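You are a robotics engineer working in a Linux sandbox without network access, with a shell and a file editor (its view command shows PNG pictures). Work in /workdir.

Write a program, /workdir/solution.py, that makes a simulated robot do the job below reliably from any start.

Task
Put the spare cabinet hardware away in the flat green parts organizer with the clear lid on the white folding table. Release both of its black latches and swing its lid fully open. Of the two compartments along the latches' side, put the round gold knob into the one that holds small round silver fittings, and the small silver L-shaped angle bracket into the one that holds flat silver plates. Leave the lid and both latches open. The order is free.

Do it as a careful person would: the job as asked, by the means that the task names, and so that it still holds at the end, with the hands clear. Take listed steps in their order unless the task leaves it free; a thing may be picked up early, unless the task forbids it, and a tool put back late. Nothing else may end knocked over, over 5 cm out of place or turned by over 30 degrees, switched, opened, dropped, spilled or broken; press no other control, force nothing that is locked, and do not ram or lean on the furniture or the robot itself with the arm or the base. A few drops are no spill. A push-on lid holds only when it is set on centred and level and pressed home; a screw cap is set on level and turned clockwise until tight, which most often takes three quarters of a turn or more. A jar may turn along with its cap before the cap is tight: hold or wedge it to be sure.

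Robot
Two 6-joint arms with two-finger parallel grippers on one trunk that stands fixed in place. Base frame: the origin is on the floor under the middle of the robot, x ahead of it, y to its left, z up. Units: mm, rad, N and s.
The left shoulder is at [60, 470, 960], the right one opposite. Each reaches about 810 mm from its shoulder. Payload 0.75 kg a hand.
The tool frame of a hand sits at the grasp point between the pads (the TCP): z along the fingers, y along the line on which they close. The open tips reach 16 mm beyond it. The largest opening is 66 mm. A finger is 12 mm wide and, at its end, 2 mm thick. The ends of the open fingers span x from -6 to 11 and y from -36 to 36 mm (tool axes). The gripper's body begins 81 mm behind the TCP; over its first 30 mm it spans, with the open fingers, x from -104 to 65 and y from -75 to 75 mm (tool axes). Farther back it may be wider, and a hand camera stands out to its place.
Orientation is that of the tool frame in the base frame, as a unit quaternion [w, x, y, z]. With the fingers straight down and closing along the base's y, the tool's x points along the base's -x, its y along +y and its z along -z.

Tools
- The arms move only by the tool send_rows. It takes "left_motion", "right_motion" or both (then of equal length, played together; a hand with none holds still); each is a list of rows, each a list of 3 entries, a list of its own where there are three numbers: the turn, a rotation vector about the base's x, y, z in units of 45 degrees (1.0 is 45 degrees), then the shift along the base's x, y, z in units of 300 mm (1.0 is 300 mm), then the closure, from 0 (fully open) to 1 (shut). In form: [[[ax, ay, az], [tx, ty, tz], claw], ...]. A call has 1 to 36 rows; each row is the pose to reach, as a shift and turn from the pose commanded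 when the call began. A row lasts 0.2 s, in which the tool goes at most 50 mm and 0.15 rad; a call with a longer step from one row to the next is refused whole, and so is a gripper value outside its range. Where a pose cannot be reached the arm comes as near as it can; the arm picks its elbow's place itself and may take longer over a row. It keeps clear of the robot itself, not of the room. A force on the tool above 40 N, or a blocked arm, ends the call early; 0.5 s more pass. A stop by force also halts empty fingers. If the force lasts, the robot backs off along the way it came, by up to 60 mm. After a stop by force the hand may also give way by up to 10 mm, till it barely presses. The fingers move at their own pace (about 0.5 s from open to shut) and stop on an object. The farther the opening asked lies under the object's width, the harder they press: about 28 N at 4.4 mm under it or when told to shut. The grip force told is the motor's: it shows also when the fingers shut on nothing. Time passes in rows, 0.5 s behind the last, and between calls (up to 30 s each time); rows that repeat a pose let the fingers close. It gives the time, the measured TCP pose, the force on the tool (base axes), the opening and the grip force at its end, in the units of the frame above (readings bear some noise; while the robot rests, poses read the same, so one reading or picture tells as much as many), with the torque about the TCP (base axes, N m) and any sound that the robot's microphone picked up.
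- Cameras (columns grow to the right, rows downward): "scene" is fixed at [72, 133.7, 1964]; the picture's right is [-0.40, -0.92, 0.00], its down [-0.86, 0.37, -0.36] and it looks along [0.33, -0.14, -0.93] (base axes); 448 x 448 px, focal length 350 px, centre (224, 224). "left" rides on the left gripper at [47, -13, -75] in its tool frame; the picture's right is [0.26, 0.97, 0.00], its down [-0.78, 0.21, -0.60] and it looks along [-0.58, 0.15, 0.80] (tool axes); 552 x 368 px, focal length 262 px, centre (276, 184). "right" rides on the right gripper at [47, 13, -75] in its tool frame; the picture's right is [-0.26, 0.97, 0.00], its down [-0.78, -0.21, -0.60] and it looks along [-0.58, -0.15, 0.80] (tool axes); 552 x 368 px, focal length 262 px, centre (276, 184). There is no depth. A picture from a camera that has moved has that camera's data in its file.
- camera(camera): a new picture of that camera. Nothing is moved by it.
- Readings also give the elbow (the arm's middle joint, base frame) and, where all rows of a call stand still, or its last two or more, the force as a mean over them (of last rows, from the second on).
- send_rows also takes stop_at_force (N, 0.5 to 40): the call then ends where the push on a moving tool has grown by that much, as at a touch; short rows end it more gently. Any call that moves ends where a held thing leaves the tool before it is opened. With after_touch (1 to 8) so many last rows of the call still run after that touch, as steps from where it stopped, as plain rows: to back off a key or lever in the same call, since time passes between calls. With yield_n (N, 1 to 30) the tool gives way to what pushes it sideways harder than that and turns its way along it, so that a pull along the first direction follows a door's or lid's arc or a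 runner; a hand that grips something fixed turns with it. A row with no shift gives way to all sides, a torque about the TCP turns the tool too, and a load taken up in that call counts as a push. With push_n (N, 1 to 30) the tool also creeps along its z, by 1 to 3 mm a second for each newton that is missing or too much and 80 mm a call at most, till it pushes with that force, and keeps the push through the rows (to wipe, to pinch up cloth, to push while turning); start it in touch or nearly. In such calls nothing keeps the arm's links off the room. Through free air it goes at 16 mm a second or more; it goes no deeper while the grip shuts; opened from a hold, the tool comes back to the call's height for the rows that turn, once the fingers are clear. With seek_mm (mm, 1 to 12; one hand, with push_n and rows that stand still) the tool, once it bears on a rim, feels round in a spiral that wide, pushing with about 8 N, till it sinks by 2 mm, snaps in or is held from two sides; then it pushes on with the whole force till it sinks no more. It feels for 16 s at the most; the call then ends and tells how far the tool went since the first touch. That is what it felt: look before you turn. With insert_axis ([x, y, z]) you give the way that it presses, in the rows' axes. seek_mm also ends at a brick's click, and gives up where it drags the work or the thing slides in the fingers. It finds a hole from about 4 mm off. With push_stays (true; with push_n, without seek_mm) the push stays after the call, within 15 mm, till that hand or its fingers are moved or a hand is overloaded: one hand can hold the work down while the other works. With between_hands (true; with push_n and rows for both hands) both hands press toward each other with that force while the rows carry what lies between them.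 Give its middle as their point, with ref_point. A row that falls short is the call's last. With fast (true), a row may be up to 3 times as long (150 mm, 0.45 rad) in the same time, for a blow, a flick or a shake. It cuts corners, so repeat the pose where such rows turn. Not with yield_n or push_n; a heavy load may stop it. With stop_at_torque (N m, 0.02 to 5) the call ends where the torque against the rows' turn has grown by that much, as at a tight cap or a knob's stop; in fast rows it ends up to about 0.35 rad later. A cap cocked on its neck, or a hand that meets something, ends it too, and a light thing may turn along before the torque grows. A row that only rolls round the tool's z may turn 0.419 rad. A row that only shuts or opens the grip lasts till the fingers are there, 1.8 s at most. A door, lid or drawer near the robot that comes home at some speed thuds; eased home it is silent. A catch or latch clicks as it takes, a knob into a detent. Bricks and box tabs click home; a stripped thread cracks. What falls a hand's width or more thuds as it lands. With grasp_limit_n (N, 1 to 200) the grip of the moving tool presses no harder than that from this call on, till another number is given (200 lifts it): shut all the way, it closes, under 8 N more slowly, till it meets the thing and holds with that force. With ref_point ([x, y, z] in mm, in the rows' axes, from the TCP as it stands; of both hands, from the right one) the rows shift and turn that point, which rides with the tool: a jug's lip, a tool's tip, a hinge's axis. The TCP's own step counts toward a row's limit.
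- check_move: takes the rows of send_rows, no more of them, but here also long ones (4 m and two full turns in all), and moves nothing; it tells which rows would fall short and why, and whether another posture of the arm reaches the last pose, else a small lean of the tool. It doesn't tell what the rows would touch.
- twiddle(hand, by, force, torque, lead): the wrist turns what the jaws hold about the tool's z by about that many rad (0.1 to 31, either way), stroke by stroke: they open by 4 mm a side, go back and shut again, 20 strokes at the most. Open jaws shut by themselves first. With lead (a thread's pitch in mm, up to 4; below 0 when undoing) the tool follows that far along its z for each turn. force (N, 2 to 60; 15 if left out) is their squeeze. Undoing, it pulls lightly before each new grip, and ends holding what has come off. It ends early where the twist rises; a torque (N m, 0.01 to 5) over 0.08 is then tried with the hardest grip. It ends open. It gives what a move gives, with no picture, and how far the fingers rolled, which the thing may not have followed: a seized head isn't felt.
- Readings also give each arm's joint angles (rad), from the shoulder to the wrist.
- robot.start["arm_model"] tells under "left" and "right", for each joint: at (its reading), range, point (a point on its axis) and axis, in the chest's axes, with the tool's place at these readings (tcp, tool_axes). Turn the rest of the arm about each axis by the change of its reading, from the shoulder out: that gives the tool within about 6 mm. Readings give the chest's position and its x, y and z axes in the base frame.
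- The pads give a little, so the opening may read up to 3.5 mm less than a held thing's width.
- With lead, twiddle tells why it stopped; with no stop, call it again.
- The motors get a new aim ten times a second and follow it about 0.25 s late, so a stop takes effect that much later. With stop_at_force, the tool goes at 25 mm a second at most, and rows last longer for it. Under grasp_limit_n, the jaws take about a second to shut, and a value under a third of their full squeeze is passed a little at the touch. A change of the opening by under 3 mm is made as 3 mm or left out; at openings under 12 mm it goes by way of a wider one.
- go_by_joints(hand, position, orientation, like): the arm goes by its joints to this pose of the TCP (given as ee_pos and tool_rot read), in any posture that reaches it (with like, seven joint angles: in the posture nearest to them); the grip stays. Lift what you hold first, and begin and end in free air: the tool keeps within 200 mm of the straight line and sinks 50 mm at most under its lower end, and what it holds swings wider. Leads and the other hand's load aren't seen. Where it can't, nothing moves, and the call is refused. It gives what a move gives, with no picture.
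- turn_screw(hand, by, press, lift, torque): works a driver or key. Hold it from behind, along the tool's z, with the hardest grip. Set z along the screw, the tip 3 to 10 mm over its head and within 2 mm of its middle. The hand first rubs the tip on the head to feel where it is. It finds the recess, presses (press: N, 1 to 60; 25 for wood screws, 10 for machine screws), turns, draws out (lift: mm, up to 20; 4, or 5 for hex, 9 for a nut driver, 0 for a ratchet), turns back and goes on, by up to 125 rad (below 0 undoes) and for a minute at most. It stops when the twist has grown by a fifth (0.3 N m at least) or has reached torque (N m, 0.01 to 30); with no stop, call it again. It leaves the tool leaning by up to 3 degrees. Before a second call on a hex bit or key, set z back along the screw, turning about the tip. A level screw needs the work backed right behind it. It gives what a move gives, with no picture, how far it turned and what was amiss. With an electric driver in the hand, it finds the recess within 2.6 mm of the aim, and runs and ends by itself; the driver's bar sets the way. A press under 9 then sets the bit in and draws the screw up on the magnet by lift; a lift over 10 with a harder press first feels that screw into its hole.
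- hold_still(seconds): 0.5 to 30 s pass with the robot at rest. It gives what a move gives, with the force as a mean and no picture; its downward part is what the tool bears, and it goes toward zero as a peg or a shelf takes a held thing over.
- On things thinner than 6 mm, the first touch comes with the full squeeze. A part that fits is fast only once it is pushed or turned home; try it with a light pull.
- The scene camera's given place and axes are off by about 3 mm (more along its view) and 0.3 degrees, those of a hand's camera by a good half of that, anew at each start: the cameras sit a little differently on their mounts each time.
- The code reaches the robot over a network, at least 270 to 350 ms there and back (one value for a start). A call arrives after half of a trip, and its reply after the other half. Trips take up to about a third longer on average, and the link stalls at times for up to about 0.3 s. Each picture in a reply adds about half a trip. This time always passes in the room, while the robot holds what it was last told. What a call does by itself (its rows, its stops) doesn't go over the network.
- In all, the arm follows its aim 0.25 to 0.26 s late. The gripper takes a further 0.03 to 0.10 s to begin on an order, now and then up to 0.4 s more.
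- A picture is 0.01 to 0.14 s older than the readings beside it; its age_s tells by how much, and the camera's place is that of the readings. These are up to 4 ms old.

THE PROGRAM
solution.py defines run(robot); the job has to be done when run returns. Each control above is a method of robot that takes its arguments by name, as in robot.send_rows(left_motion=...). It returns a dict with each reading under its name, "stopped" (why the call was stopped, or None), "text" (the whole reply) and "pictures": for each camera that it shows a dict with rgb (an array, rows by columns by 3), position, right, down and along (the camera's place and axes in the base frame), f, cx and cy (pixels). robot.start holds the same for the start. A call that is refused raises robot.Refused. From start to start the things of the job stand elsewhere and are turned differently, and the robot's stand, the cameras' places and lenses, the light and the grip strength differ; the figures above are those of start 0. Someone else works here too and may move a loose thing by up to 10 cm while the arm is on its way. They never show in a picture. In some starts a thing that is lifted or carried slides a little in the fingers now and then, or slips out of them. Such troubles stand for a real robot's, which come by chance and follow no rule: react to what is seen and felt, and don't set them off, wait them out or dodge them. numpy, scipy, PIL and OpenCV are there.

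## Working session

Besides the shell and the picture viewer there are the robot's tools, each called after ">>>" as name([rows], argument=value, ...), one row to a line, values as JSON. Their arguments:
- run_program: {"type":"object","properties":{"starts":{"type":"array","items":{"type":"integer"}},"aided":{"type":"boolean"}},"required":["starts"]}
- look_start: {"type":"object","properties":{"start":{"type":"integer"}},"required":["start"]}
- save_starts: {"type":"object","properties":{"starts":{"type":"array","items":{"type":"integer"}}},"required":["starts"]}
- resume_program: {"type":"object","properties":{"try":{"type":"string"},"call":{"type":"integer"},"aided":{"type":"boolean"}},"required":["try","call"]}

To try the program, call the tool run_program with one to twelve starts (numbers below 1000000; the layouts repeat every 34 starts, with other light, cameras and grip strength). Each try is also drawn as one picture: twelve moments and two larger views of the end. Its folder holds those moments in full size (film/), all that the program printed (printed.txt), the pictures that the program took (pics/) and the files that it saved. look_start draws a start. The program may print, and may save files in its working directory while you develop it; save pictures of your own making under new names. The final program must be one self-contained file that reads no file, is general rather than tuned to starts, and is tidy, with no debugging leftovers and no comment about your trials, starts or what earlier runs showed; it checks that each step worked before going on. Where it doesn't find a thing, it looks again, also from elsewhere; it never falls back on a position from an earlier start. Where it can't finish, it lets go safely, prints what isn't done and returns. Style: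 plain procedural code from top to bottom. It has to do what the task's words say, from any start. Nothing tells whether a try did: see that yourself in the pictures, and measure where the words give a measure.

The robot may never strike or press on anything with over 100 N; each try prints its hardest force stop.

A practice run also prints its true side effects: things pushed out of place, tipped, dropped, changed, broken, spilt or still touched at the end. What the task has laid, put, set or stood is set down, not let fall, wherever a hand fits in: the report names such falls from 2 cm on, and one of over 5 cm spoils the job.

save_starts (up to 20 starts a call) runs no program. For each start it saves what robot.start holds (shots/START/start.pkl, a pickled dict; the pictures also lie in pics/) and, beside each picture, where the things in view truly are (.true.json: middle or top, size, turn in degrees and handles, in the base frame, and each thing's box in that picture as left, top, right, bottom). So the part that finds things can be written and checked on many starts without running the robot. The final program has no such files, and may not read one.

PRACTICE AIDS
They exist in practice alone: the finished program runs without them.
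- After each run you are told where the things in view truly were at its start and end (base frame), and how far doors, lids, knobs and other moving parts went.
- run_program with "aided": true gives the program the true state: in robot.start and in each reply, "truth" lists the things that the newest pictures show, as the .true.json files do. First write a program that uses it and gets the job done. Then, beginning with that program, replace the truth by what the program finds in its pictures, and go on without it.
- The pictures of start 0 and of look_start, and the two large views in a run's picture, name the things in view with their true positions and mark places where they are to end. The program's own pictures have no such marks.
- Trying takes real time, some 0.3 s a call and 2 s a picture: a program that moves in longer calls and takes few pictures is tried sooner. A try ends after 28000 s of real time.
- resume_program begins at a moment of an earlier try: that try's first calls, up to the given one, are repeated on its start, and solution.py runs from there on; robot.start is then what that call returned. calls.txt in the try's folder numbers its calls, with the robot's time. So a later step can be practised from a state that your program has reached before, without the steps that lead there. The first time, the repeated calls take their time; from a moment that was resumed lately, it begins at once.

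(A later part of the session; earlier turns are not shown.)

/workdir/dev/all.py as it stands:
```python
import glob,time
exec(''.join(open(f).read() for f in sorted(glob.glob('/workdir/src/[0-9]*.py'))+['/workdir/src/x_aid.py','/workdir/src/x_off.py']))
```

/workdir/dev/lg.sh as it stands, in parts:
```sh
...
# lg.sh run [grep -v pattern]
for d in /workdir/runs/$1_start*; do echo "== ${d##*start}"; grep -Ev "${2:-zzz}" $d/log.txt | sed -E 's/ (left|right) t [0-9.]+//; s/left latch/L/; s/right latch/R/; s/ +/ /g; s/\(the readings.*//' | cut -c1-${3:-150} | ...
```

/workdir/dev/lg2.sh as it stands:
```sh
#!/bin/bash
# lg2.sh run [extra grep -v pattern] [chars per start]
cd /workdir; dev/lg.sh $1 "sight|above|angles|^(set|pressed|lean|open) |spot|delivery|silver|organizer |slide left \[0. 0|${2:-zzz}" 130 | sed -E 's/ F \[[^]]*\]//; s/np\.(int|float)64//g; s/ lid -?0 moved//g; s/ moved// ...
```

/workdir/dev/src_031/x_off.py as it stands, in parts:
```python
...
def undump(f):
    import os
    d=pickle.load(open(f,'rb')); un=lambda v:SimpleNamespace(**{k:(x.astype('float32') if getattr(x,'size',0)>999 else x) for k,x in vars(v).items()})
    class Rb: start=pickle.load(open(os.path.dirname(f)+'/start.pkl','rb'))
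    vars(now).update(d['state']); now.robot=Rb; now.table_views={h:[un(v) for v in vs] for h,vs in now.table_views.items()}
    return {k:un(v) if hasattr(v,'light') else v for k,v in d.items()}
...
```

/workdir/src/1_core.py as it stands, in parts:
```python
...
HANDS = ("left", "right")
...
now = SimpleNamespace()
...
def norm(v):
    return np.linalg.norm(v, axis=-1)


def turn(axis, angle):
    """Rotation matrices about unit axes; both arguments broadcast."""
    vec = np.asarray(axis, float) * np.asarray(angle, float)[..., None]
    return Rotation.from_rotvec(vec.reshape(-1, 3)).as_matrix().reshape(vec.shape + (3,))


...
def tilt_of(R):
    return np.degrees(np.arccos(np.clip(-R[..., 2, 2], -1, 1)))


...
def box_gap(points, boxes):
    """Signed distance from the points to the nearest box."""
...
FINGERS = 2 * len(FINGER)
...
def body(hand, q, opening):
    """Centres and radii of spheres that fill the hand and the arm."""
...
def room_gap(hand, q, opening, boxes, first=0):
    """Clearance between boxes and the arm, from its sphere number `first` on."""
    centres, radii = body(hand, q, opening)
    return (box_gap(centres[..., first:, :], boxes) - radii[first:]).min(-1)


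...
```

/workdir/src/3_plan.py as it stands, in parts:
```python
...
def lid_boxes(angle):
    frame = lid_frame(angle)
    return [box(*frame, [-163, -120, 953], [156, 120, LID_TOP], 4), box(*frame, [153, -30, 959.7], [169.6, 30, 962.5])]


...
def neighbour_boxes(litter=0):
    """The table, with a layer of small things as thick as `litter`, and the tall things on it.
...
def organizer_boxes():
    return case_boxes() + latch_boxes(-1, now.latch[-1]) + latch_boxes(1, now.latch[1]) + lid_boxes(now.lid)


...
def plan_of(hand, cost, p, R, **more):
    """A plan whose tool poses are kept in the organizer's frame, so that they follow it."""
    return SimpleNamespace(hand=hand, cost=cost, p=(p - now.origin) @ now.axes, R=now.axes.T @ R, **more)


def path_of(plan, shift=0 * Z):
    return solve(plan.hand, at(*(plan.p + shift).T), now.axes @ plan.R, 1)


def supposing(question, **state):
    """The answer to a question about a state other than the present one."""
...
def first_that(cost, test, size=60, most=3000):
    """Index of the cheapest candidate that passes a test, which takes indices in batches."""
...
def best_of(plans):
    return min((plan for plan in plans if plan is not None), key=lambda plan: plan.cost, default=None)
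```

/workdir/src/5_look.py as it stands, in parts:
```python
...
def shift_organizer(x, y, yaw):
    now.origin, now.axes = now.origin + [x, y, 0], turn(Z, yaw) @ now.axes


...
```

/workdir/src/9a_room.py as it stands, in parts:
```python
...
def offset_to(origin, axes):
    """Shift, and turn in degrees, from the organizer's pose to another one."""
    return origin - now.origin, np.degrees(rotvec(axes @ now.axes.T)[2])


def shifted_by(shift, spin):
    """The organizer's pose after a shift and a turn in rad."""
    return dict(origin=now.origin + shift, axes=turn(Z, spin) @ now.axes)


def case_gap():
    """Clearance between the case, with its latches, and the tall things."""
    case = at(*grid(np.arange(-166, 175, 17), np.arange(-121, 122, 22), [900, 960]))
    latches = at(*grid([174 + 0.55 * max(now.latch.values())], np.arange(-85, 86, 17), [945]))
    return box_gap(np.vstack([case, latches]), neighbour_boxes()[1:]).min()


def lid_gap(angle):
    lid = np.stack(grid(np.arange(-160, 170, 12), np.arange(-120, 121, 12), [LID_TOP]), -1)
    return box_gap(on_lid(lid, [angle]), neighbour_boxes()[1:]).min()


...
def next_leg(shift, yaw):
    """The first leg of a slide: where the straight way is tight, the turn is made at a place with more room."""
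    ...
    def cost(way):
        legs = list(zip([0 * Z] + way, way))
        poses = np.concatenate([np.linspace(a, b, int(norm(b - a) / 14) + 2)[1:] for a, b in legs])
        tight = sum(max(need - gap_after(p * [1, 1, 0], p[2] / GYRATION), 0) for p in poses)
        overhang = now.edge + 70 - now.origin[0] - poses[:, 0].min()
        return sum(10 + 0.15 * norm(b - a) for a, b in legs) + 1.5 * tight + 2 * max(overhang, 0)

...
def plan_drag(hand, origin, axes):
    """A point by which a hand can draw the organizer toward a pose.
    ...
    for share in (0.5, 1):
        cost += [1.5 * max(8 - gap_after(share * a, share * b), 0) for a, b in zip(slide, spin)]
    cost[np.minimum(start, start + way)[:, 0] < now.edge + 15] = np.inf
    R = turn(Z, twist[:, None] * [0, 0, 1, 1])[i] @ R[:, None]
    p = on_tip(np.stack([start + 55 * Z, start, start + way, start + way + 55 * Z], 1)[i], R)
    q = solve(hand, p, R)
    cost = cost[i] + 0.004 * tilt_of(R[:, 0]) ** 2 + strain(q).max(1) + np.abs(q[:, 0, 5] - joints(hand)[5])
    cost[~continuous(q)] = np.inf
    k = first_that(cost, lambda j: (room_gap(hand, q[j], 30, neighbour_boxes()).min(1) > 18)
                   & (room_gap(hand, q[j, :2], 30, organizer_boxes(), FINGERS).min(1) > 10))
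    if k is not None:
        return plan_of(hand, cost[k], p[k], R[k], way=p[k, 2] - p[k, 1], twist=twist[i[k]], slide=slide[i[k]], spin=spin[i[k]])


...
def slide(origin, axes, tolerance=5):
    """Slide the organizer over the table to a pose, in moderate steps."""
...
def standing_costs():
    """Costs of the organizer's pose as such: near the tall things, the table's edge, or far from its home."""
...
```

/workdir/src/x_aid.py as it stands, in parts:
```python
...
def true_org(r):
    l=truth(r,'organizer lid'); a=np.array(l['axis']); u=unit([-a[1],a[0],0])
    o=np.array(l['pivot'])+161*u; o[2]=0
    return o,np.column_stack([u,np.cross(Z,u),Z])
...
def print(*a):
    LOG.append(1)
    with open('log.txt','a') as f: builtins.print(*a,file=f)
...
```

```bash
cd /workdir; grep -n "best pose\|slide left\|leg\|^drag\|TRUE\|home" runs/038_start37/log.txt | sed -E 's/ F \[[^]]*\]//; s/left latch//; s/right latch//; s/ +/ /g' | cut -c1-110 | tail -75
```

```text
202: home [-10.5 -30.7 0. ] -53.36
203: best pose 32.37 [-11.1 23.4 0. ] 6.00
204: slide left [ 1.7 -7.9 0. ] -47.36
205: leg [25. -1.6 0. ]
206:drag right t 590.1 tip [113.9 1.9 920.2] w 4.0 
207:dragged right t 593.1 tip [139.1 -1.2 921.4] w 3.7 
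210: TRUE 60 60 lid 105 moved [-1.8 45.3] 53.0
211: slide left [-23. -5.4 0. ] -46.32
212: leg [ 0. 0. -54.5]
213:drag right t 622.5 tip [115.6 2. 922.7] w 3.7 
214:dragged right t 627.7 tip [105.5 -47.1 923.1] w 5.3 
217: TRUE 60 60 lid 105 moved [10.1 30.4] 36.3
218: slide left [-18.7 8.8 0. ] -29.48
219: leg [ 6.8 24.1 0. ]
220:drag right t 656.6 tip [ -1. 84. 924.1] w 3.7 
221:dragged right t 661.0 tip [ 5.3 108.4 924. ] w 3.7 
224: TRUE 60 60 lid 105 moved [-5.9 49.5] 35.7
225: slide left [-16.1 -17.1 0. ] -29.10
226: leg [ 0. 0. -54.5]
227:drag right t 692.4 tip [114.2 1.8 920.5] w 3.7 
228:dragged right t 696.2 tip [107.3 -38.3 920. ] w 7.8 
232: TRUE 60 60 lid 105 moved [14. 12.6] 33.2
233: slide left [-12. 23.2 0. ] -26.71
234: leg [17. 18.3 0. ]
235:drag right t 726.1 tip [ 35.1 3. 921.3] w 3.7 
236:dragged right t 729.3 tip [ 50.5 20.2 921.5] w 3.7 
239: TRUE 60 60 lid 105 moved [18.6 32. ] 35.7
240: slide left [-27.2 11.2 0. ] -29.09
241: leg [ 0. 0. -54.5]
242:drag right t 758.9 tip [ -2.2 83.6 921.4] w 3.7 
243:dragged right t 764.0 tip [ 32.5 74.2 922.7] w 4.3 
246: TRUE 60 60 lid 105 moved [34.6 33.5] 26.5
247: slide left [-42.6 11.9 0. ] -19.60
248: leg [ 0. 0. -42.8]
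249:drag right t 792.9 tip [ -2.8 81. 922.4] w 3.7 
250:dragged right t 796.7 tip [ 23.8 73.2 922.7] w 5.6 
253: TRUE 60 60 lid 104 moved [54.4 32.1] 25.2
254: slide left [-60.7 19.1 0. ] -18.78
255: leg [-60.7 19.1 -41. ]
256:drag right t 825.6 tip [ -2.5 82.7 922.8] w 3.7 
257:dragged right t 828.8 tip [-36.9 97.7 922.6] w 3.7 
260: TRUE 60 60 lid 104 moved [10.7 29. ] 25.9
262: home [-19.7 -22.3 0. ] -25.47
263: best pose 20.32 [ 4.5 29.8 0. ] 6.00
264: slide left [-2.8 2.7 0. ] -19.47
265: leg [ -2.8 2.7 -42.5]
266:drag right t 863.0 tip [ -2.5 83.8 923.3] w 3.7 
267:dragged right t 866.6 tip [ 22. 79.1 923. ] w 5.6 
270: TRUE 60 60 lid 104 moved [26.6 32.8] 25.9
271: slide left [-20. 7.3 0. ] -19.08
272: leg [-20. 7.3 -41.6]
273:drag right t 896.4 tip [ -1.6 -33.7 925.7] w 3.7 
274:dragged right t 900.2 tip [-31.3 -25.2 926.6] w 6.2 
277: TRUE 60 60 lid 97 moved [-14.8 24.8] 28.3
278: slide left [20.1 -3.7 0. ] -21.76
279: leg [23.2 9.4 0. ]
280:drag right t 939.5 tip [ 34.2 -2.1 924.2] w 6.5 
281:dragged right t 939.5 tip [ 34.2 -2.1 924.2] w 6.5 
284: TRUE 60 60 lid 95 moved [-2.7 17. ] 38.6
285: slide left [14.3 7.3 0. ] -32.40
286: leg [24.5 4.9 0. ]
287:drag right t 965.2 tip [116.8 2.2 921.8] w 4.0 
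288:dragged right t 968.4 tip [140.8 4.9 922.1] w 3.7 
291: TRUE 60 60 lid 95 moved [17.8 30.4] 39.2
292: slide left [-10.8 9.5 0. ] -32.96
293: leg [ 0. 0. -54.5]
295:drag right t 1003.4 tip [-90.2 0.1 924.7] w 4.0 
296:dragged right t 1010.2 tip [-82.6 38.9 925.3] w 5.3 
299: TRUE 60 60 lid 105 moved [ 7.6 52.7] 34.5
300: slide left [-12.8 -15.4 0. ] -27.73
301: leg [-11.6 -13.9 -54.5]
302:drag right t 1041.8 tip [113.7 2.4 920.2] w 4.0 
303:dragged right t 1045.6 tip [ 96.4 -51.4 919.9] w 5.9 
306: TRUE 60 60 lid 105 moved [26.1 -2.5] 32.1
311: TRUE 60 60 lid 105 moved [26.1 -2.5] 32.1
```

View /workdir/runs/038_start37/film.png

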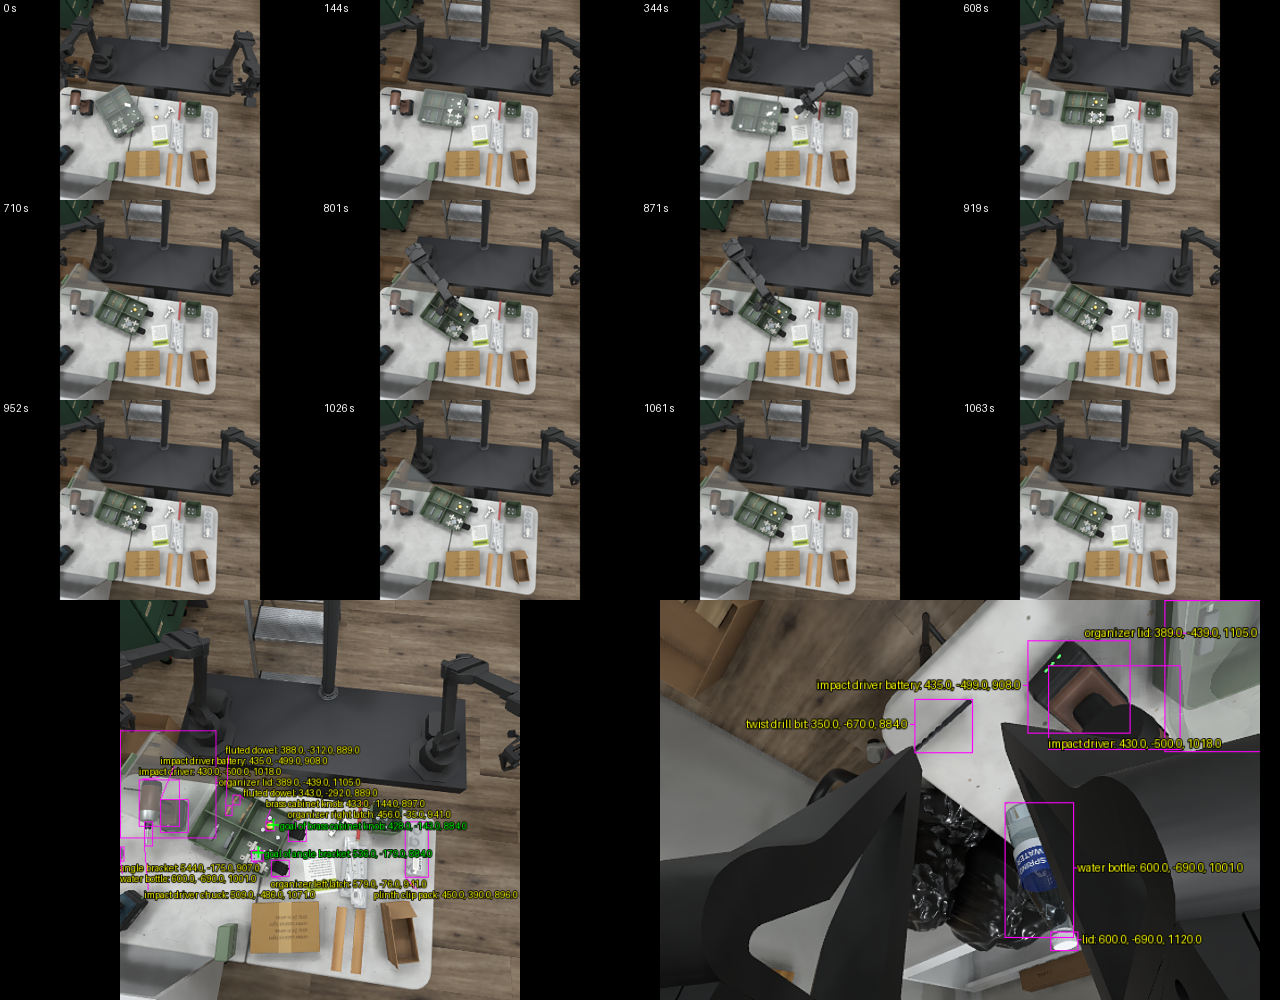

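```bash
cd /workdir; ls runs/038_start37 runs/038_start37/film; sed -n '330,345p' runs/038_start37/calls.txt | cut -c1-300; sed -n '226,232p;272,284p' runs/038_start37/log.txt | cut -c1-170
```

```text
runs/038_start37:
calls.txt
film
film.png
latch061.pkl
latch068.pkl
latch081.pkl
latch088.pkl
log.txt
pics
place096.pkl
place119.pkl
place133.pkl
printed.txt
solution.py
spot008.pkl
spot092.pkl
spot123.pkl
spot125.pkl
spot126.pkl
spot131.pkl
spot136.pkl
spot137.pkl
spot142.pkl
spot175.pkl
spot177.pkl
spot179.pkl
spot180.pkl
spot186.pkl
start.pkl

runs/038_start37/film:
00_0s.png
01_144s.png
02_344s.png
03_608s.png
04_710s.png
05_801s.png
06_871s.png
07_919s.png
08_952s.png
09_1026s.png
10_1061s.png
11_1063s.png
330 593.1 s send_rows
331 594.7 s send_rows
332 595.9 s send_rows
333 597.0 s go_by_joints
334 597.2 s camera
335 607.3 s send_rows
336 607.6 s camera
337 608.4 s camera
338 618.4 s send_rows
339 619.6 s send_rows
340 622.5 s send_rows
341 626.3 s send_rows
342 627.7 s send_rows
343 629.0 s send_rows
344 630.2 s send_rows
345 631.2 s go_by_joints
    leg [  0.    0.  -54.5]
drag right t 692.4 tip [114.2   1.8 920.5] F [0.2, -1.1, 3.7] w 3.7   
dragged right t 696.2 tip [107.3 -38.3 920. ] F [-20.2, -13.5, 0.1] w 7.8   
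    above 0.53 [-2.9 -0.5  1.9  0.1]
    above 1.00 [ 1.9 -0.7  3.9 -1.2]
    above 1.00 [ 0.1 -0.1  0.1 -1.1]
      TRUE left latch 60 right latch 60 lid 105 moved [14.  12.6] 33.2
    leg [-20.    7.3 -41.6]
drag right t 896.4 tip [ -1.6 -33.7 925.7] F [-0.9, 0.0, 7.9] w 3.7   
dragged right t 900.2 tip [-31.3 -25.2 926.6] F [18.0, 9.8, 3.4] w 6.2   
    above 0.82 [-0.8 -1.5  4.7  0.2]
    above 0.85 [ 0.  -0.1  0.1  0.1]
      TRUE left latch 60 right latch 60 lid 97 moved [-14.8  24.8] 28.3
    slide left [20.1 -3.7  0. ] -21.76
    leg [23.2  9.4  0. ]
drag right t 939.5 tip [ 34.2  -2.1 924.2] F [-4.1, -5.7, 1.6] w 6.5   
dragged right t 939.5 tip [ 34.2  -2.1 924.2] F [-4.1, -5.7, 1.6] w 6.5   
    above 0.89 [ 1.7 -2.8  4.1  0.2]
    above 0.91 [ 0.1 -0.1  0.2 -0.1]
      TRUE left latch 60 right latch 60 lid 95 moved [-2.7 17. ] 38.6
```

```bash
cd /workdir; python - <<'E'
from PIL import Image
ims=[Image.open(f'runs/038_start37/film/{n}.png') for n in ('05_801s','06_871s','08_952s')]
print(ims[0].size)
w,h=ims[0].size
W=Image.new('RGB',(1500,560))
for k,i in enumerate(ims):
    W.paste(i.crop((0,int(h*.1),int(w*.62),int(h*.8))).resize((500,560),Image.BICUBIC),(500*k,0))
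W.save('dev/m.png')
E
cat dev/p12.py
```

```text
(640, 400)
exec(open('/workdir/dev/all.py').read())
d=undump('/workdir/runs/031_start37/place027.pkl')
print(now.driver, now.cup, now.edge)
r=now.robot.start
for x in r['truth']:
    if 'driver' in x['name'] or x['name']=='parts organizer': print(x)
o,A=true_org(r); print(o,np.degrees(rotvec(A)[2]), now.home[0], np.degrees(rotvec(now.home[1])[2]))
for (u,v,y) in [(-29.1,31.2,54.1),(-29.8,18.2,45),(-32,14.5,41.5),(-11.1,23.4,6),(0,0,0),(-9,40.6,50)]:
    now.origin,now.axes=o+A@[u,v,0],turn(Z,np.radians(y))@A
    print(u,v,y,now.origin,'case',round(case_gap(),1),[round(lid_gap(a),1) for a in (105,102,98,95)])
import time
now.lid=105; now.latch={-1:60,1:60}
now.origin,now.axes=o+A@[-29.1,31.2,0],turn(Z,np.radians(54.1))@A
goal=o+A@[-11.1,23.4,0],turn(Z,np.radians(6))@A
for i in range(6):
    s,y=offset_to(*goal)
    if norm(s)<3 and abs(y)<2: break
    t=time.time(); a,b=next_leg(s,y); print(a,np.degrees(b),[round(float(gap_after(k*a,k*b)),1) for k in (0,.25,.5,.75,1)],round(time.time()-t,1))
    shift_organizer(*a[:2],b)
```

View /workdir/dev/m.png

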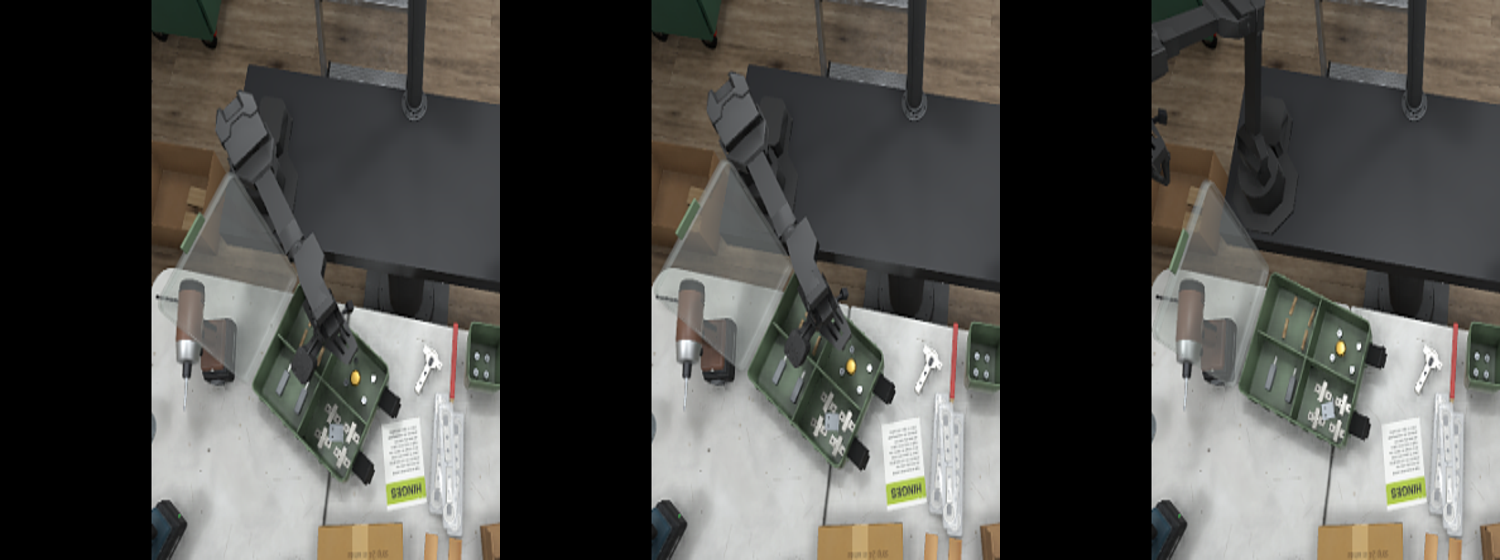

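```bash
cd /workdir; cat > dev/p13.py <<'E'
exec(open('/workdir/dev/all.py').read())
d=undump('/workdir/runs/038_start37/place133.pkl')
o,A=true_org(now.robot.start)
now.lid=105; now.latch={-1:60,1:60}
for (u,v,y,leg,f) in [(-1.8,45.3,53,(0,0,-25),1),(-5.9,49.5,35.7,(0,0,-25),1),(18.6,32,35.7,(0,0,-25),.3),(34.6,33.5,26.5,(0,0,-19.6),.3),(10.7,29,25.9,(-3,3,-19.5),.3),(26.6,32.8,25.9,(-20,7,-19),.3)]:
    now.origin,now.axes=o+A@[u,v,0],turn(Z,np.radians(y))@A; now.firmness=f
    st=shifted_by(now.axes@[leg[0],leg[1],0],np.radians(leg[2]))
    p=best_of(plan_drag(h,**st) for h in HANDS)
    if p is None: print(u,v,y,None); continue
    q=path_of(p)
    g=[supposing(lambda:room_gap(p.hand,q[1]+k*(q[2]-q[1]),30,lid_boxes(105),FINGERS),**shifted_by(k*p.slide,k*p.spin)) for k in (0,.25,.5,.75,1)]
    print(u,v,y,p.hand,'cost %.0f'%p.cost,p.p[1],'tilt %.0f'%tilt_of(p.R[0]),'slide',p.slide@now.axes,'spin %.0f'%np.degrees(p.spin),'gap',np.round(g))
E
OMP_NUM_THREADS=1 python dev/p13.py
```

```text
-1.8 45.3 53 right cost 8 [114.9   0.  942. ] tilt 10 slide [-0. -0.  0.] spin -25 gap [108.  78.  48.  18. -11.]
-5.9 49.5 35.7 right cost 8 [114.9  -0.  942. ] tilt 10 slide [ 0. -0.  0.] spin -25 gap [ 23.  -7. -35. -39. -31.]
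18.6 32 35.7 right cost 34 [112.2   0.  942.5] tilt 20 slide [ -6.7 -18.3   0. ] spin -15 gap [ 31.  15.   0. -15. -31.]
34.6 33.5 26.5 right cost 29 [ -2.   79.5 941. ] tilt 0 slide [13.5 -3.2  0. ] spin -10 gap [ 14.   4.  -7. -18. -29.]
10.7 29 25.9 right cost 29 [ -2.   79.5 941. ] tilt 0 slide [11.  -0.3  0. ] spin -9 gap [ 13.   2.  -9. -19. -30.]
26.6 32.8 25.9 right cost 35 [ -2.   79.5 941. ] tilt 0 slide [-2.8  3.5  0. ] spin -7 gap [ 12.   4.  -4. -11. -19.]
```

```bash
cd /workdir; python - <<'E'
s=open('src/9a_room.py').read()
old=s[s.index("    k = first_that(cost, lambda j: (room_gap(hand, q[j], 30, neighbour_boxes())"):s.index("    if k is not None:\n        return plan_of(hand, cost[k], p[k], R[k], way=")]
new='''
    def clear(j):
        centres, radii = body(hand, q[j], 30)
        # At the end of the way, the organizer and its lid have moved along.
        centres[:, 2:] = now.origin + (centres[:, 2:] - now.origin - slide[i[j], None, None]) @ turn(Z, spin[i[j], None])
        return ((room_gap(hand, q[j], 30, neighbour_boxes()).min(1) > 18)
                & ((box_gap(centres, organizer_boxes()) - radii)[..., FINGERS:].min((1, 2)) > 12))

    k = first_that(cost, clear)
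'''
s=s.replace(old,new)
open('src/9a_room.py','w').write(s)
E
OMP_NUM_THREADS=1 python dev/p13.py
cat > dev/p14.py <<'E'
exec(open('/workdir/dev/all.py').read())
def note(*a): pass
d=undump('/workdir/runs/038_start37/place133.pkl')
o,A=true_org(now.robot.start)
now.lid=105; now.latch={-1:60,1:60}
for f in (1,.3,0):
    now.firmness=f; print('firmness',f)
    now.origin,now.axes=o+A@[-26.8,43,0],turn(Z,np.radians(53))@A
    goal=o+A@[-11.1,23.4,0],turn(Z,np.radians(6))@A
    for _ in range(9):
        s,y=offset_to(*goal)
        if norm(s)<9 and abs(y)<4.5: break
        a,b=next_leg(s,y)
        p=best_of(plan_drag(h,**shifted_by(a,b)) for h in HANDS)
        if p is None: print(None); break
        print(' left',s@now.axes,'%.0f'%y,'leg',a@now.axes,'%.0f'%np.degrees(b),p.hand,'cost %.0f'%p.cost,p.p[1],'tilt %.0f'%tilt_of(p.R[0]),'slide',p.slide@now.axes,'spin %.0f'%np.degrees(p.spin))
        shift_organizer(*p.slide[:2],p.spin)
E
OMP_NUM_THREADS=1 python dev/p14.py
```

```text
-1.8 45.3 53 right cost 10 [ -2.   82.1 942. ] tilt 10 slide [0. 0. 0.] spin -25 gap [96. 96. 75. 51. 27.]
-5.9 49.5 35.7 None
18.6 32 35.7 right cost 37 [ -2.   82.1 942. ] tilt 10 slide [16.9 -5.3  0. ] spin -13 gap [66. 52. 39. 27. 15.]
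34.6 33.5 26.5 right cost 33 [ -2.   91.7 940. ] tilt 30 slide [13.5 -3.2  0. ] spin -10 gap [63. 53. 43. 33. 23.]
10.7 29 25.9 right cost 33 [ -2.   91.7 940. ] tilt 30 slide [11.  -0.3  0. ] spin -9 gap [58. 48. 38. 28. 19.]
26.6 32.8 25.9 right cost 36 [ -2.   84.8 942.5] tilt 20 slide [-2.8  3.5  0. ] spin -7 gap [43. 36. 28. 21. 13.]
firmness 1
 left [ -6.2 -24.3   0. ] -47 leg [ 21.1 -13.4   0. ] 0 right cost -1 [117.5   0.  941. ] tilt 0 slide [ 21.1 -13.4   0. ] spin 0
 left [-27.3 -11.    0. ] -47 leg [0. 0. 0.] -25 right cost 13 [ -2.   37.8 942.5] tilt 20 slide [ 0. -0.  0.] spin -25
None
firmness 0.3
 left [ -6.2 -24.3   0. ] -47 leg [ 21.1 -13.4   0. ] 0 right cost 3 [ 37.5  -0.  941. ] tilt 0 slide [ 21.1 -12.7   0. ] spin -1
 left [-27.1 -12.2   0. ] -46 leg [0. 0. 0.] -25 right cost 33 [114.9   0.  942. ] tilt 10 slide [ -6.7 -18.3   0. ] spin -15
 left [-21.3   0.5   0. ] -31 leg [0. 0. 0.] -25 right cost 37 [ -2.   82.1 942. ] tilt 10 slide [16.9 -5.3  0. ] spin -13
 left [-38.5  -2.6   0. ] -18 leg [-38.5  -2.6   0. ] -18 right cost 44 [ -2.   44.7 940. ] tilt 30 slide [-29.5  -3.8   0. ] spin -3
 left [-9.1  0.7  0. ] -15 leg [-9.1  0.7  0. ] -15 right cost 32 [ -2.   93.6 938.8] tilt 40 slide [ 3.2 -1.3  0. ] spin -6
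None
firmness 0
 left [ -6.2 -24.3   0. ] -47 leg [ 21.1 -13.4   0. ] 0 right cost 4 [ 37.5  -0.  941. ] tilt 0 slide [ 21.1 -12.4   0. ] spin -2
 left [-27.  -12.7   0. ] -45 leg [0. 0. 0.] -25 right cost 43 [114.9  -0.  942. ] tilt 10 slide [ -8.6 -26.5   0. ] spin -11
 left [-20.7  10.    0. ] -34 leg [ 8.4 23.6  0. ] 0 right cost 3 [ -2.   32.5 941. ] tilt 0 slide [ 7.7 23.5  0. ] spin -1
 left [-28.1 -14.1   0. ] -33 leg [0. 0. 0.] -25 right cost 48 [ -2.   79.5 941. ] tilt 0 slide [24.4 -6.4  0. ] spin -7
 left [-51.1 -14.3   0. ] -26 leg [-49.4 -13.8   0. ] -25 right cost 68 [ -2.   35.1 942. ] tilt 10 slide [-31.9 -16.    0. ] spin 4
 left [-19.1   3.1   0. ] -30 leg [0. 0. 0.] -25 right cost 48 [ -2.   79.5 941. ] tilt 0 slide [24.4 -6.4  0. ] spin -7
 left [-44.4   4.    0. ] -23 leg [-44.4   4.    0. ] -23 right cost 61 [ -2.   35.1 942. ] tilt 10 slide [-28.4   2.2   0. ] spin 4
 left [-15.8   2.8   0. ] -26 leg [ 5.1 24.5  0. ] 0 right cost 2 [ -2.   79.5 941. ] tilt 0 slide [ 3.4 24.5  0. ] spin -1
 left [-18.7 -22.1   0. ] -25 leg [-18.5 -21.9   0. ] -25 right cost 60 [ -2.   79.5 941. ] tilt 0 slide [ 11.6 -28.7   0. ] spin -3
```

```bash
cd /workdir; cat > dev/p15.py <<'E'
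exec(open('/workdir/dev/all.py').read())
d=undump('/workdir/runs/038_start37/place133.pkl')
o,A=true_org(now.robot.start); print(now.driver,now.edge)
now.lid=105; now.latch={-1:60,1:60}
for (u,v,y,l) in [(-1.8,45.3,53,105),(10.1,30.4,36.3,105),(-5.9,49.5,35.7,105),(14,12.6,33.2,105),(10.7,29,25.9,104),(-14.8,24.8,28.3,97),(-2.7,17,38.6,95),(26,-2.5,32,105),(20,20,20,0),(10,30,20,0),(0,30,14,0),(28,0,20,0),(-11,23,6,0)]:
    now.origin,now.axes=o+A@[u,v,0],turn(Z,np.radians(y))@A
    print(u,v,y,l,'x %.0f'%(now.origin[0]-now.edge),'case %.0f'%case_gap(),[round(lid_gap(a)) for a in (105,100,95)],np.round(list(standing_costs())))
E
OMP_NUM_THREADS=1 python dev/p15.py; dev/lg2.sh 038 'to tab|^pinch|at thing|spread|^drag|latch|lid angle|raised|gripped|^put|swung|slide left|leg|carry|better|best|lift|swing|home' 700
```

```text
[ 437.9 -511.3  880.     6.4] 306.0
-1.8 45.3 53 105 x 102 case 89 [44, 57, 69] [ 0.  0.  0. 49.]
10.1 30.4 36.3 105 x 120 case 57 [16, 28, 39] [ 0.  7.  0. 26.]
-5.9 49.5 35.7 105 x 96 case 63 [23, 35, 46] [ 0.  0.  0. 34.]
14 12.6 33.2 105 x 134 case 43 [2, 13, 24] [ 0. 57.  0. 17.]
10.7 29 25.9 104 x 122 case 49 [14, 24, 34] [ 0. 10.  0. 15.]
-14.8 24.8 28.3 97 x 104 case 32 [-3, 7, 17] [ 0. 95.  0. 16.]
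-2.7 17 38.6 95 x 119 case 43 [0, 12, 23] [ 0. 73.  0. 23.]
26 -2.5 32 105 x 153 case 43 [-4, 7, 19] [  0. 101.   0.  16.]
20 20 20 0 x 134 case 46 [14, 24, 33] [ 0. 10.  0.  6.]
10 30 20 0 x 120 case 49 [17, 27, 36] [0. 6. 0. 9.]
0 30 14 0 x 113 case 45 [17, 26, 34] [0. 6. 0. 5.]
28 0 20 0 x 153 case 33 [2, 11, 20] [ 0. 63.  0.  4.]
-11 23 6 0 x 109 case 39 [32, 32, 33] [0. 0. 0. 2.]
== 13; LOST knob [444.3 188.8 960.9]; shut 5.6 [166.7 65.8 982.7] w 0.0 ; shut 6.4 [168.5 61.7 982.8] w 0.0 ; shut 5.3 [163.8 63.8 974.8] w 0.0 ; flat [193.4 65.3 963.3] w 0.0 ; flat [194.5 66.3 959.7] w 0.0 ; shut 7.1 [171.6 -67.3 979.3] w 0.0 ; flat [191.4 -63.9 959. ] w 0.0 ; LOST knob [344.6 105.3 986.6]; cpu 173 t 663; 
== 14; shut 7.2 [172.9 67.5 971.1] w 0.0 ; flat [194.6 62.9 961.1] w 0.0 ; shut 5.7 [160.5 -64.1 979.4] w 0.0 ; flat [194.1 -68. 957.8] w 0.0 ; cpu 116 t 496; 
== 15; shut 4.9 [163.8 63.1 973.7] w 0.0 ; flat [194.1 63.5 954.9] w 0.0 ; shut 4.5 [157.8 -66.3 976.4] w 0.0 ; flat [194.2 -64.4 955.8] w 0.0 ; cpu 113 t 371; 
== 16; shut 7.4 [171.3 67.9 966.1] w 0.0 ; flat [195.3 65. 956.4] w 0.0 ; shut 5.8 [156.6 -62.3 978. ] w 0.0 ; flat [193. -66.6 961.1] w 0.0 ; cpu 226 t 758; 
== 17; shut 4.9 [160. 55.5 976.6] w 0.0 ; flat [194. 64.8 958.4] w 0.0 ; shut 6.9 [172.7 -70.4 976.9] w 0.0 ; flat [193.2 -65.7 957.2] w 0.0 ; cpu 111 t 467; 
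== 20; shut 5.4 [160.9 62.3 971.7] w 0.0 ; flat [193.7 66.1 956.7] w 0.0 ; shut 5.6 [171.3 -70.1 967.9] w 0.0 ; flat [195.5 -68. 960.4] w 0.0 ; cpu 54 t 259; 
== 21; shut 5.5 [164.4 62.1 974. ] w 0.0 ; flat [195.2 66.1 955.5] w 0.0 ; shut 5.4 [162.7 -64.7 973.8] w 0.0 ; flat [194.1 -65.5 957.5] w 0.0 ; cpu 103 t 501; 
== 37; shut 6.4 [176.1 67.6 974.6] w 0.0 ; flat [192.8 63.7 955.2] w 0.0 ; shut 4.2 [173.7 -62.1 950.2] w 0.0 ; flat [193.6 -63.9 956. ] w 0.0 ; travel stopped [ -88. -12.8 1097.1] w 29.8 stopped in row 27 right hand: the arm was blocked forearm o; cpu 212 t 1060; 
```

```bash
cd /workdir; grep -v "sight\|above\|angles" runs/038_start13/log.txt | sed -E 's/left latch//; s/right latch//; s/ +/ /g; s/np\.(int|float)64//g' | cut -c1-120 | sed -n '1,150p'
```

```text
 organizer 39401.83 [0.4, 0.93]
 silver 0.29 0.03
 spot knob [448.4 194.6 880. 0.3] 444.08
 spot bracket [382.2 192.6 880. 5.4] 484.79
 best pose 131.95 [ -7.6 -42.8 0. ] -22.00
 delivery knob inf
 better place knob 41.79 [345. 105. 880.]
 carry knob left 7.82 -8 [345. 105. 880. 1.4]
 spot knob [444. 189.4 880. 0. ] 513.48
 spot knob [443.1 191.6 880. 0. ] 479.12
at thing left t 83.5 tip [-210.6 -105.1 885.6] F [11.8, -8.9, -3.3] w 56.1 
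gripped left t 85.1 tip [-211.8 -105.7 885.5] F [10.3, -7.6, -0.2] w 29.3 
put left t 88.1 tip [-206.8 -101.6 945.7] F [-7.5, 3.7, -3.1] w 0.0 stopped in row 1 (left hand): the held thing left th
 LOST knob [444.3 188.8 960.9]
 TRUE 0 0 lid -0 moved [0. 0.] 0.0
 spot knob [446.3 193.5 880. -0.9] 448.40
 carry knob left 10.06 -8 [345. 105. 880. 1.4]
 spot knob [440.9 190.3 880. -0.1] 521.92
 spot knob [440. 191.5 880. 0.5] 480.18
at thing left t 111.4 tip [-206.7 -104.8 887.6] F [1.1, 1.0, -8.8] w 55.9 
gripped left t 113.1 tip [-205.8 -105.1 889.9] F [0.6, -0.2, -2.3] w 28.6 
put left t 126.5 tip [-118.5 -196.8 886.8] F [2.1, -3.6, 15.6] w 28.6 
 TRUE 0 0 lid -0 moved [0. 0.] 0.0
 spot knob [341.9 105.4 880. -0.1] 570.22
 delivery knob 25.53
 delivery bracket 14.84
 slide left [ -7.5 -42.6 0. ] -22.04
 leg [ -7.5 -42.6 -48.1]
drag right t 147.7 tip [123.4 -92. 975.7] F [12.5, 13.4, 15.0] w 0.0 
dragged right t 154.2 tip [ 74. -175.2 976. ] F [2.5, -8.6, 8.4] w 0.0 
 TRUE 0 0 lid -0 moved [-11.1 -47.6] -19.0
 slide left [0.6 5.3 0. ] -2.50
 leg [ 0.6 5.3 -5.5]
drag left t 170.9 tip [-124.1 -89.6 973.5] F [12.8, -9.6, 13.1] w 0.0 
dragged left t 173.7 tip [-125.1 -79.7 973. ] F [-11.3, 6.3, 13.1] w 0.0 
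 TRUE 0 0 lid -0 moved [ -8.4 -44.1] -20.1
 slide left [-0. 1.6 0. ] -1.59
 spread 1 right 21.34 30.73
set 7.0 right t 193.6 tip [129. 66.8 983.2] F [-4.2, -2.9, -9.1] w 13.0 
pressed 4.1 right t 195.9 tip [128.2 66.5 978.2] F [13.0, 16.5, 16.8] w 12.8 
lean 7.2 right t 197.4 tip [128.8 66.9 978.1] F [-10.5, -11.0, 7.2] w 13.4 
lean 5.8 right t 198.9 tip [128. 66.8 978.7] F [8.7, 15.0, 24.7] w 12.3 
lean 6.6 right t 200.3 tip [129. 66.6 978.1] F [-8.7, -8.9, 13.2] w 13.2 
open 5.8 right t 201.8 tip [129.7 68.3 979.1] F [16.3, 20.6, 27.3] w 22.4 
open 6.5 right t 203.2 tip [135.7 67.1 980.6] F [17.3, 22.5, 27.4] w 35.9 
open 5.3 right t 204.7 tip [142.8 66.4 980.5] F [16.1, 21.8, 22.6] w 48.6 
 TRUE 0 0 lid -0 moved [ 1.6 -42.5] -20.8
shut 5.6 right t 207.3 tip [166.7 65.8 982.7] F [15.8, 19.6, 22.4] w 0.0 
 latch 1 0.00
 spread 1 right 22.61 35.61
set 7.5 right t 219.4 tip [130.6 66.6 981.1] F [17.6, 18.5, 1.3] w 13.0 
pressed 4.6 right t 221.7 tip [132.5 66. 978.1] F [10.2, 13.8, 19.0] w 12.5 
lean 8.0 right t 223.3 tip [132.3 66.1 978.2] F [-10.4, -10.3, 12.5] w 13.2 
open 7.0 right t 224.9 tip [133. 66.8 978.4] F [15.0, 19.0, 28.3] w 20.9 
open 7.1 right t 226.3 tip [138.1 65.6 979.5] F [16.5, 20.8, 25.5] w 36.7 
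open 5.7 right t 227.8 tip [146.3 64.6 980.1] F [16.0, 20.6, 24.6] w 48.4 
 TRUE 0 0 lid -0 moved [ 21. -44.] -24.7
shut 6.4 right t 230.4 tip [168.5 61.7 982.8] F [16.0, 17.5, 24.5] w 0.0 
 latch 1 0.00
 spread 1 right 27.37 35.61
set 6.9 right t 243.4 tip [129.6 69.4 983.3] F [17.8, 19.1, 3.8] w 13.2 
pressed 3.5 right t 245.7 tip [130.1 69.2 976.5] F [7.2, 12.5, 21.3] w 12.3 
lean 5.8 right t 247.1 tip [130.1 68.8 977.2] F [-13.1, -11.2, 13.9] w 13.0 
open 4.4 right t 248.6 tip [131. 70.8 978. ] F [13.7, 19.2, 31.3] w 22.2 
open 4.2 right t 250.1 tip [135.4 70. 978.7] F [18.1, 21.2, 28.0] w 38.3 
open 4.1 right t 252.0 tip [142. 68.5 978.6] F [1.9, 4.6, 2.4] w 48.6 stopped in row 3 (right hand): the force on the to
 TRUE 0 26 lid -0 moved [ 32.4 -41.7] -26.5
shut 5.3 right t 254.6 tip [163.8 63.8 974.8] F [13.8, 16.7, 1.5] w 0.0 
 latch 1 25.00
 spread 1 right 32.17 40.51
flat right t 270.7 tip [193.4 65.3 963.3] F [3.9, 11.1, 16.7] w 0.0 
 TRUE 0 37 lid -0 moved [ 53.1 -51.5] -26.5
 latch 1 40.00
 spot knob [347.6 112. 880. 0.4] 484.93
 spot bracket [381.3 194.8 880. 5.4] 510.72
 best pose 120.35 [ -7.6 -60.8 0. ] -28.00
 delivery knob 43.05
 delivery bracket 12.77
 slide left [-51.1 -34.5 0. ] -1.89
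 leg [-51.1 -34.5 -4.1]
drag left t 325.8 tip [-126. -85.4 974.4] F [10.6, -11.7, 13.9] w 0.0 
dragged left t 329.9 tip [-179.5 -115.5 975.2] F [10.3, -16.0, 16.8] w 0.0 
 TRUE 0 37 lid -0 moved [ -8.4 -59.3] -27.7
 slide left [ 2.8 -1. 0. ] -0.19
 spread 1 right 13.63 25.90
flat right t 352.4 tip [194.5 66.3 959.7] F [-1.1, -2.0, -8.5] w 0.0 
 TRUE 0 52 lid -0 moved [ 4.7 -63.4] -28.5
 latch 1 60.00
 spread -1 right 5.86 7.00
set 6.5 right t 370.2 tip [128. -66.4 985.3] F [-0.2, -2.8, -9.2] w 13.2 
pressed 3.7 right t 372.5 tip [126.7 -66.3 976.3] F [11.6, 15.0, 16.6] w 12.8 
lean 6.5 right t 373.9 tip [127.2 -67.2 976.8] F [-6.0, -10.9, 6.6] w 13.6 
open 5.8 right t 375.4 tip [128.1 -66.8 976.6] F [15.8, 21.0, 25.5] w 22.0 
open 6.1 right t 376.9 tip [134.3 -67. 977.7] F [14.1, 19.7, 24.8] w 37.6 
open 5.4 right t 378.3 tip [141.4 -67.2 978. ] F [14.9, 20.3, 23.2] w 49.5 
 TRUE 26 52 lid -0 moved [ 3.7 -62.4] -28.5
shut 7.1 right t 381.0 tip [171.6 -67.3 979.3] F [5.6, 8.6, 22.6] w 0.0 
 latch -1 40.00
 spread -1 right 2.09 7.00
flat right t 396.6 tip [191.4 -63.9 959. ] F [-1.3, 0.3, -7.3] w 0.0 
 TRUE 60 52 lid -0 moved [ 7.7 -67. ] -28.0
 latch -1 60.00
 spot knob [347.6 112. 880. 0.4] 490.81
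 spot bracket [381.6 194.8 880. 5.4] 504.11
 best pose 89.43 [ 5.8 -65.8 0. ] -28.03
 delivery knob 40.83
 delivery bracket 12.79
 slide left [0. 0. 0.] 0.00
 lift right 5.65 ('tilt', (10)) ('roll', (-1)) ('last', (28.0))
to tab right t 449.1 tip [173.2 -3.2 985.4] F [10.0, 13.2, 2.0] w 65.8 
to tab right t 452.4 tip [168.4 -4.7 961.9] F [12.7, 11.8, 0.3] w 65.8 
to tab right t 455.6 tip [167.9 3.7 961.3] F [0.9, 0.1, -11.9] w 65.8 
to tab right t 459.1 tip [165.8 4.5 949.4] F [9.5, 7.8, -1.8] w 65.8 
to tab right t 460.2 tip [164.3 -0.5 948.8] F [12.6, 10.3, 0.6] w 65.8 
 TRUE 60 52 lid 0 moved [ 8.6 -64.1] -27.2
pinch right t 462.6 tip [164.9 -0.8 949. ] F [10.6, 7.4, 0.0] w 58.1 
raised right t 464.5 tip [ 122.6 1.2 1099.2] F [-16.0, -16.6, -17.8] w 58.1 
 TRUE 60 52 lid 29 moved [ 6.6 -64.2] -27.2
 lid angle 27.00 0.77 27.00 0.77
 swing left 25.87 ('last', 104.5) ('u', (120)) ('v', (-85))
swung 103.4 left t 485.7 tip [-225.5 -83.8 1225. ] F [9.2, -11.8, -2.7] w 0.0 
 TRUE 60 53 lid 105 moved [ -3.5 -67.6] -30.1
 lid angle 103.89 0.99 103.89 0.99
 silver 0.61 0.10
 spot knob [347.6 112. 880. 0.4] 495.65
 spot bracket [381. 194.7 880. -0.9] 528.27
 carry bracket left 12.09 -16 [377.6 -45. 884. 3.8]
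 spot bracket [376.2 190.7 880. 5.4] 835.03
 spot bracket [375.6 189.8 880. -0.9] 641.20
at thing left t 515.0 tip [-127.3 -206.1 889. ] F [11.3, -12.1, -1.8] w 27.9 
gripped left t 516.7 tip [-127.5 -205. 890.2] F [11.0, -11.2, -0.7] w 1.3 
put left t 533.2 tip [ 56.6 -50.1 900.2] F [14.8, -21.9, 1.8] w 1.3 
 TRUE 60 53 lid 105 moved [ -3.5 -67.6] -30.1
 spot bracket [380. -45.6 884. 3.8] 268.04
 carry knob right 47.07 32 [ 472. -108.5 884. 1.6]
 spot knob [343.1 116.4 880. 0. ] 494.17
 spot knob [343.5 116.5 880. 0.1] 500.49
at thing right t 567.1 tip [ -51.7 -167.1 892.6] F [-5.8, -14.2, -5.8] w 56.1 
gripped right t 568.8 tip [ -52.6 -166.3 892.9] F [3.8, 13.0, 0.9] w 27.9 
put right t 573.2 tip [ -43.2 -162.2 975.8] F [3.4, 8.7, 3.4] w 0.0 stopped in row 5 (right hand): the held thing left t
 LOST knob [344.6 105.3 986.6]
 TRUE 60 53 lid 105 moved [ -3.5 -67.6] -30.1
 spot knob [319.4 161.7 880. 0.2] 204.73
 carry knob right 42.87 32 [ 472.8 -107.8 884. 7.4]
 spot knob [316.4 166.6 880. 0.6] 223.86
 spot knob [317.4 166.9 880. -0.1] 236.17
at thing right t 603.8 tip [ -80. -222.8 887.2] F [9.1, 22.7, 1.2] w 55.7 
gripped right t 605.5 tip [ -79.3 -223.6 887.3] F [4.1, 10.3, 0.6] w 27.3 
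put right t 619.7 tip [ 63.9 58.8 911.4] F [14.8, 12.9, -2.2] w 26.0 
 TRUE 60 53 lid 105 moved [ -3.5 -67.6] -30.1
```

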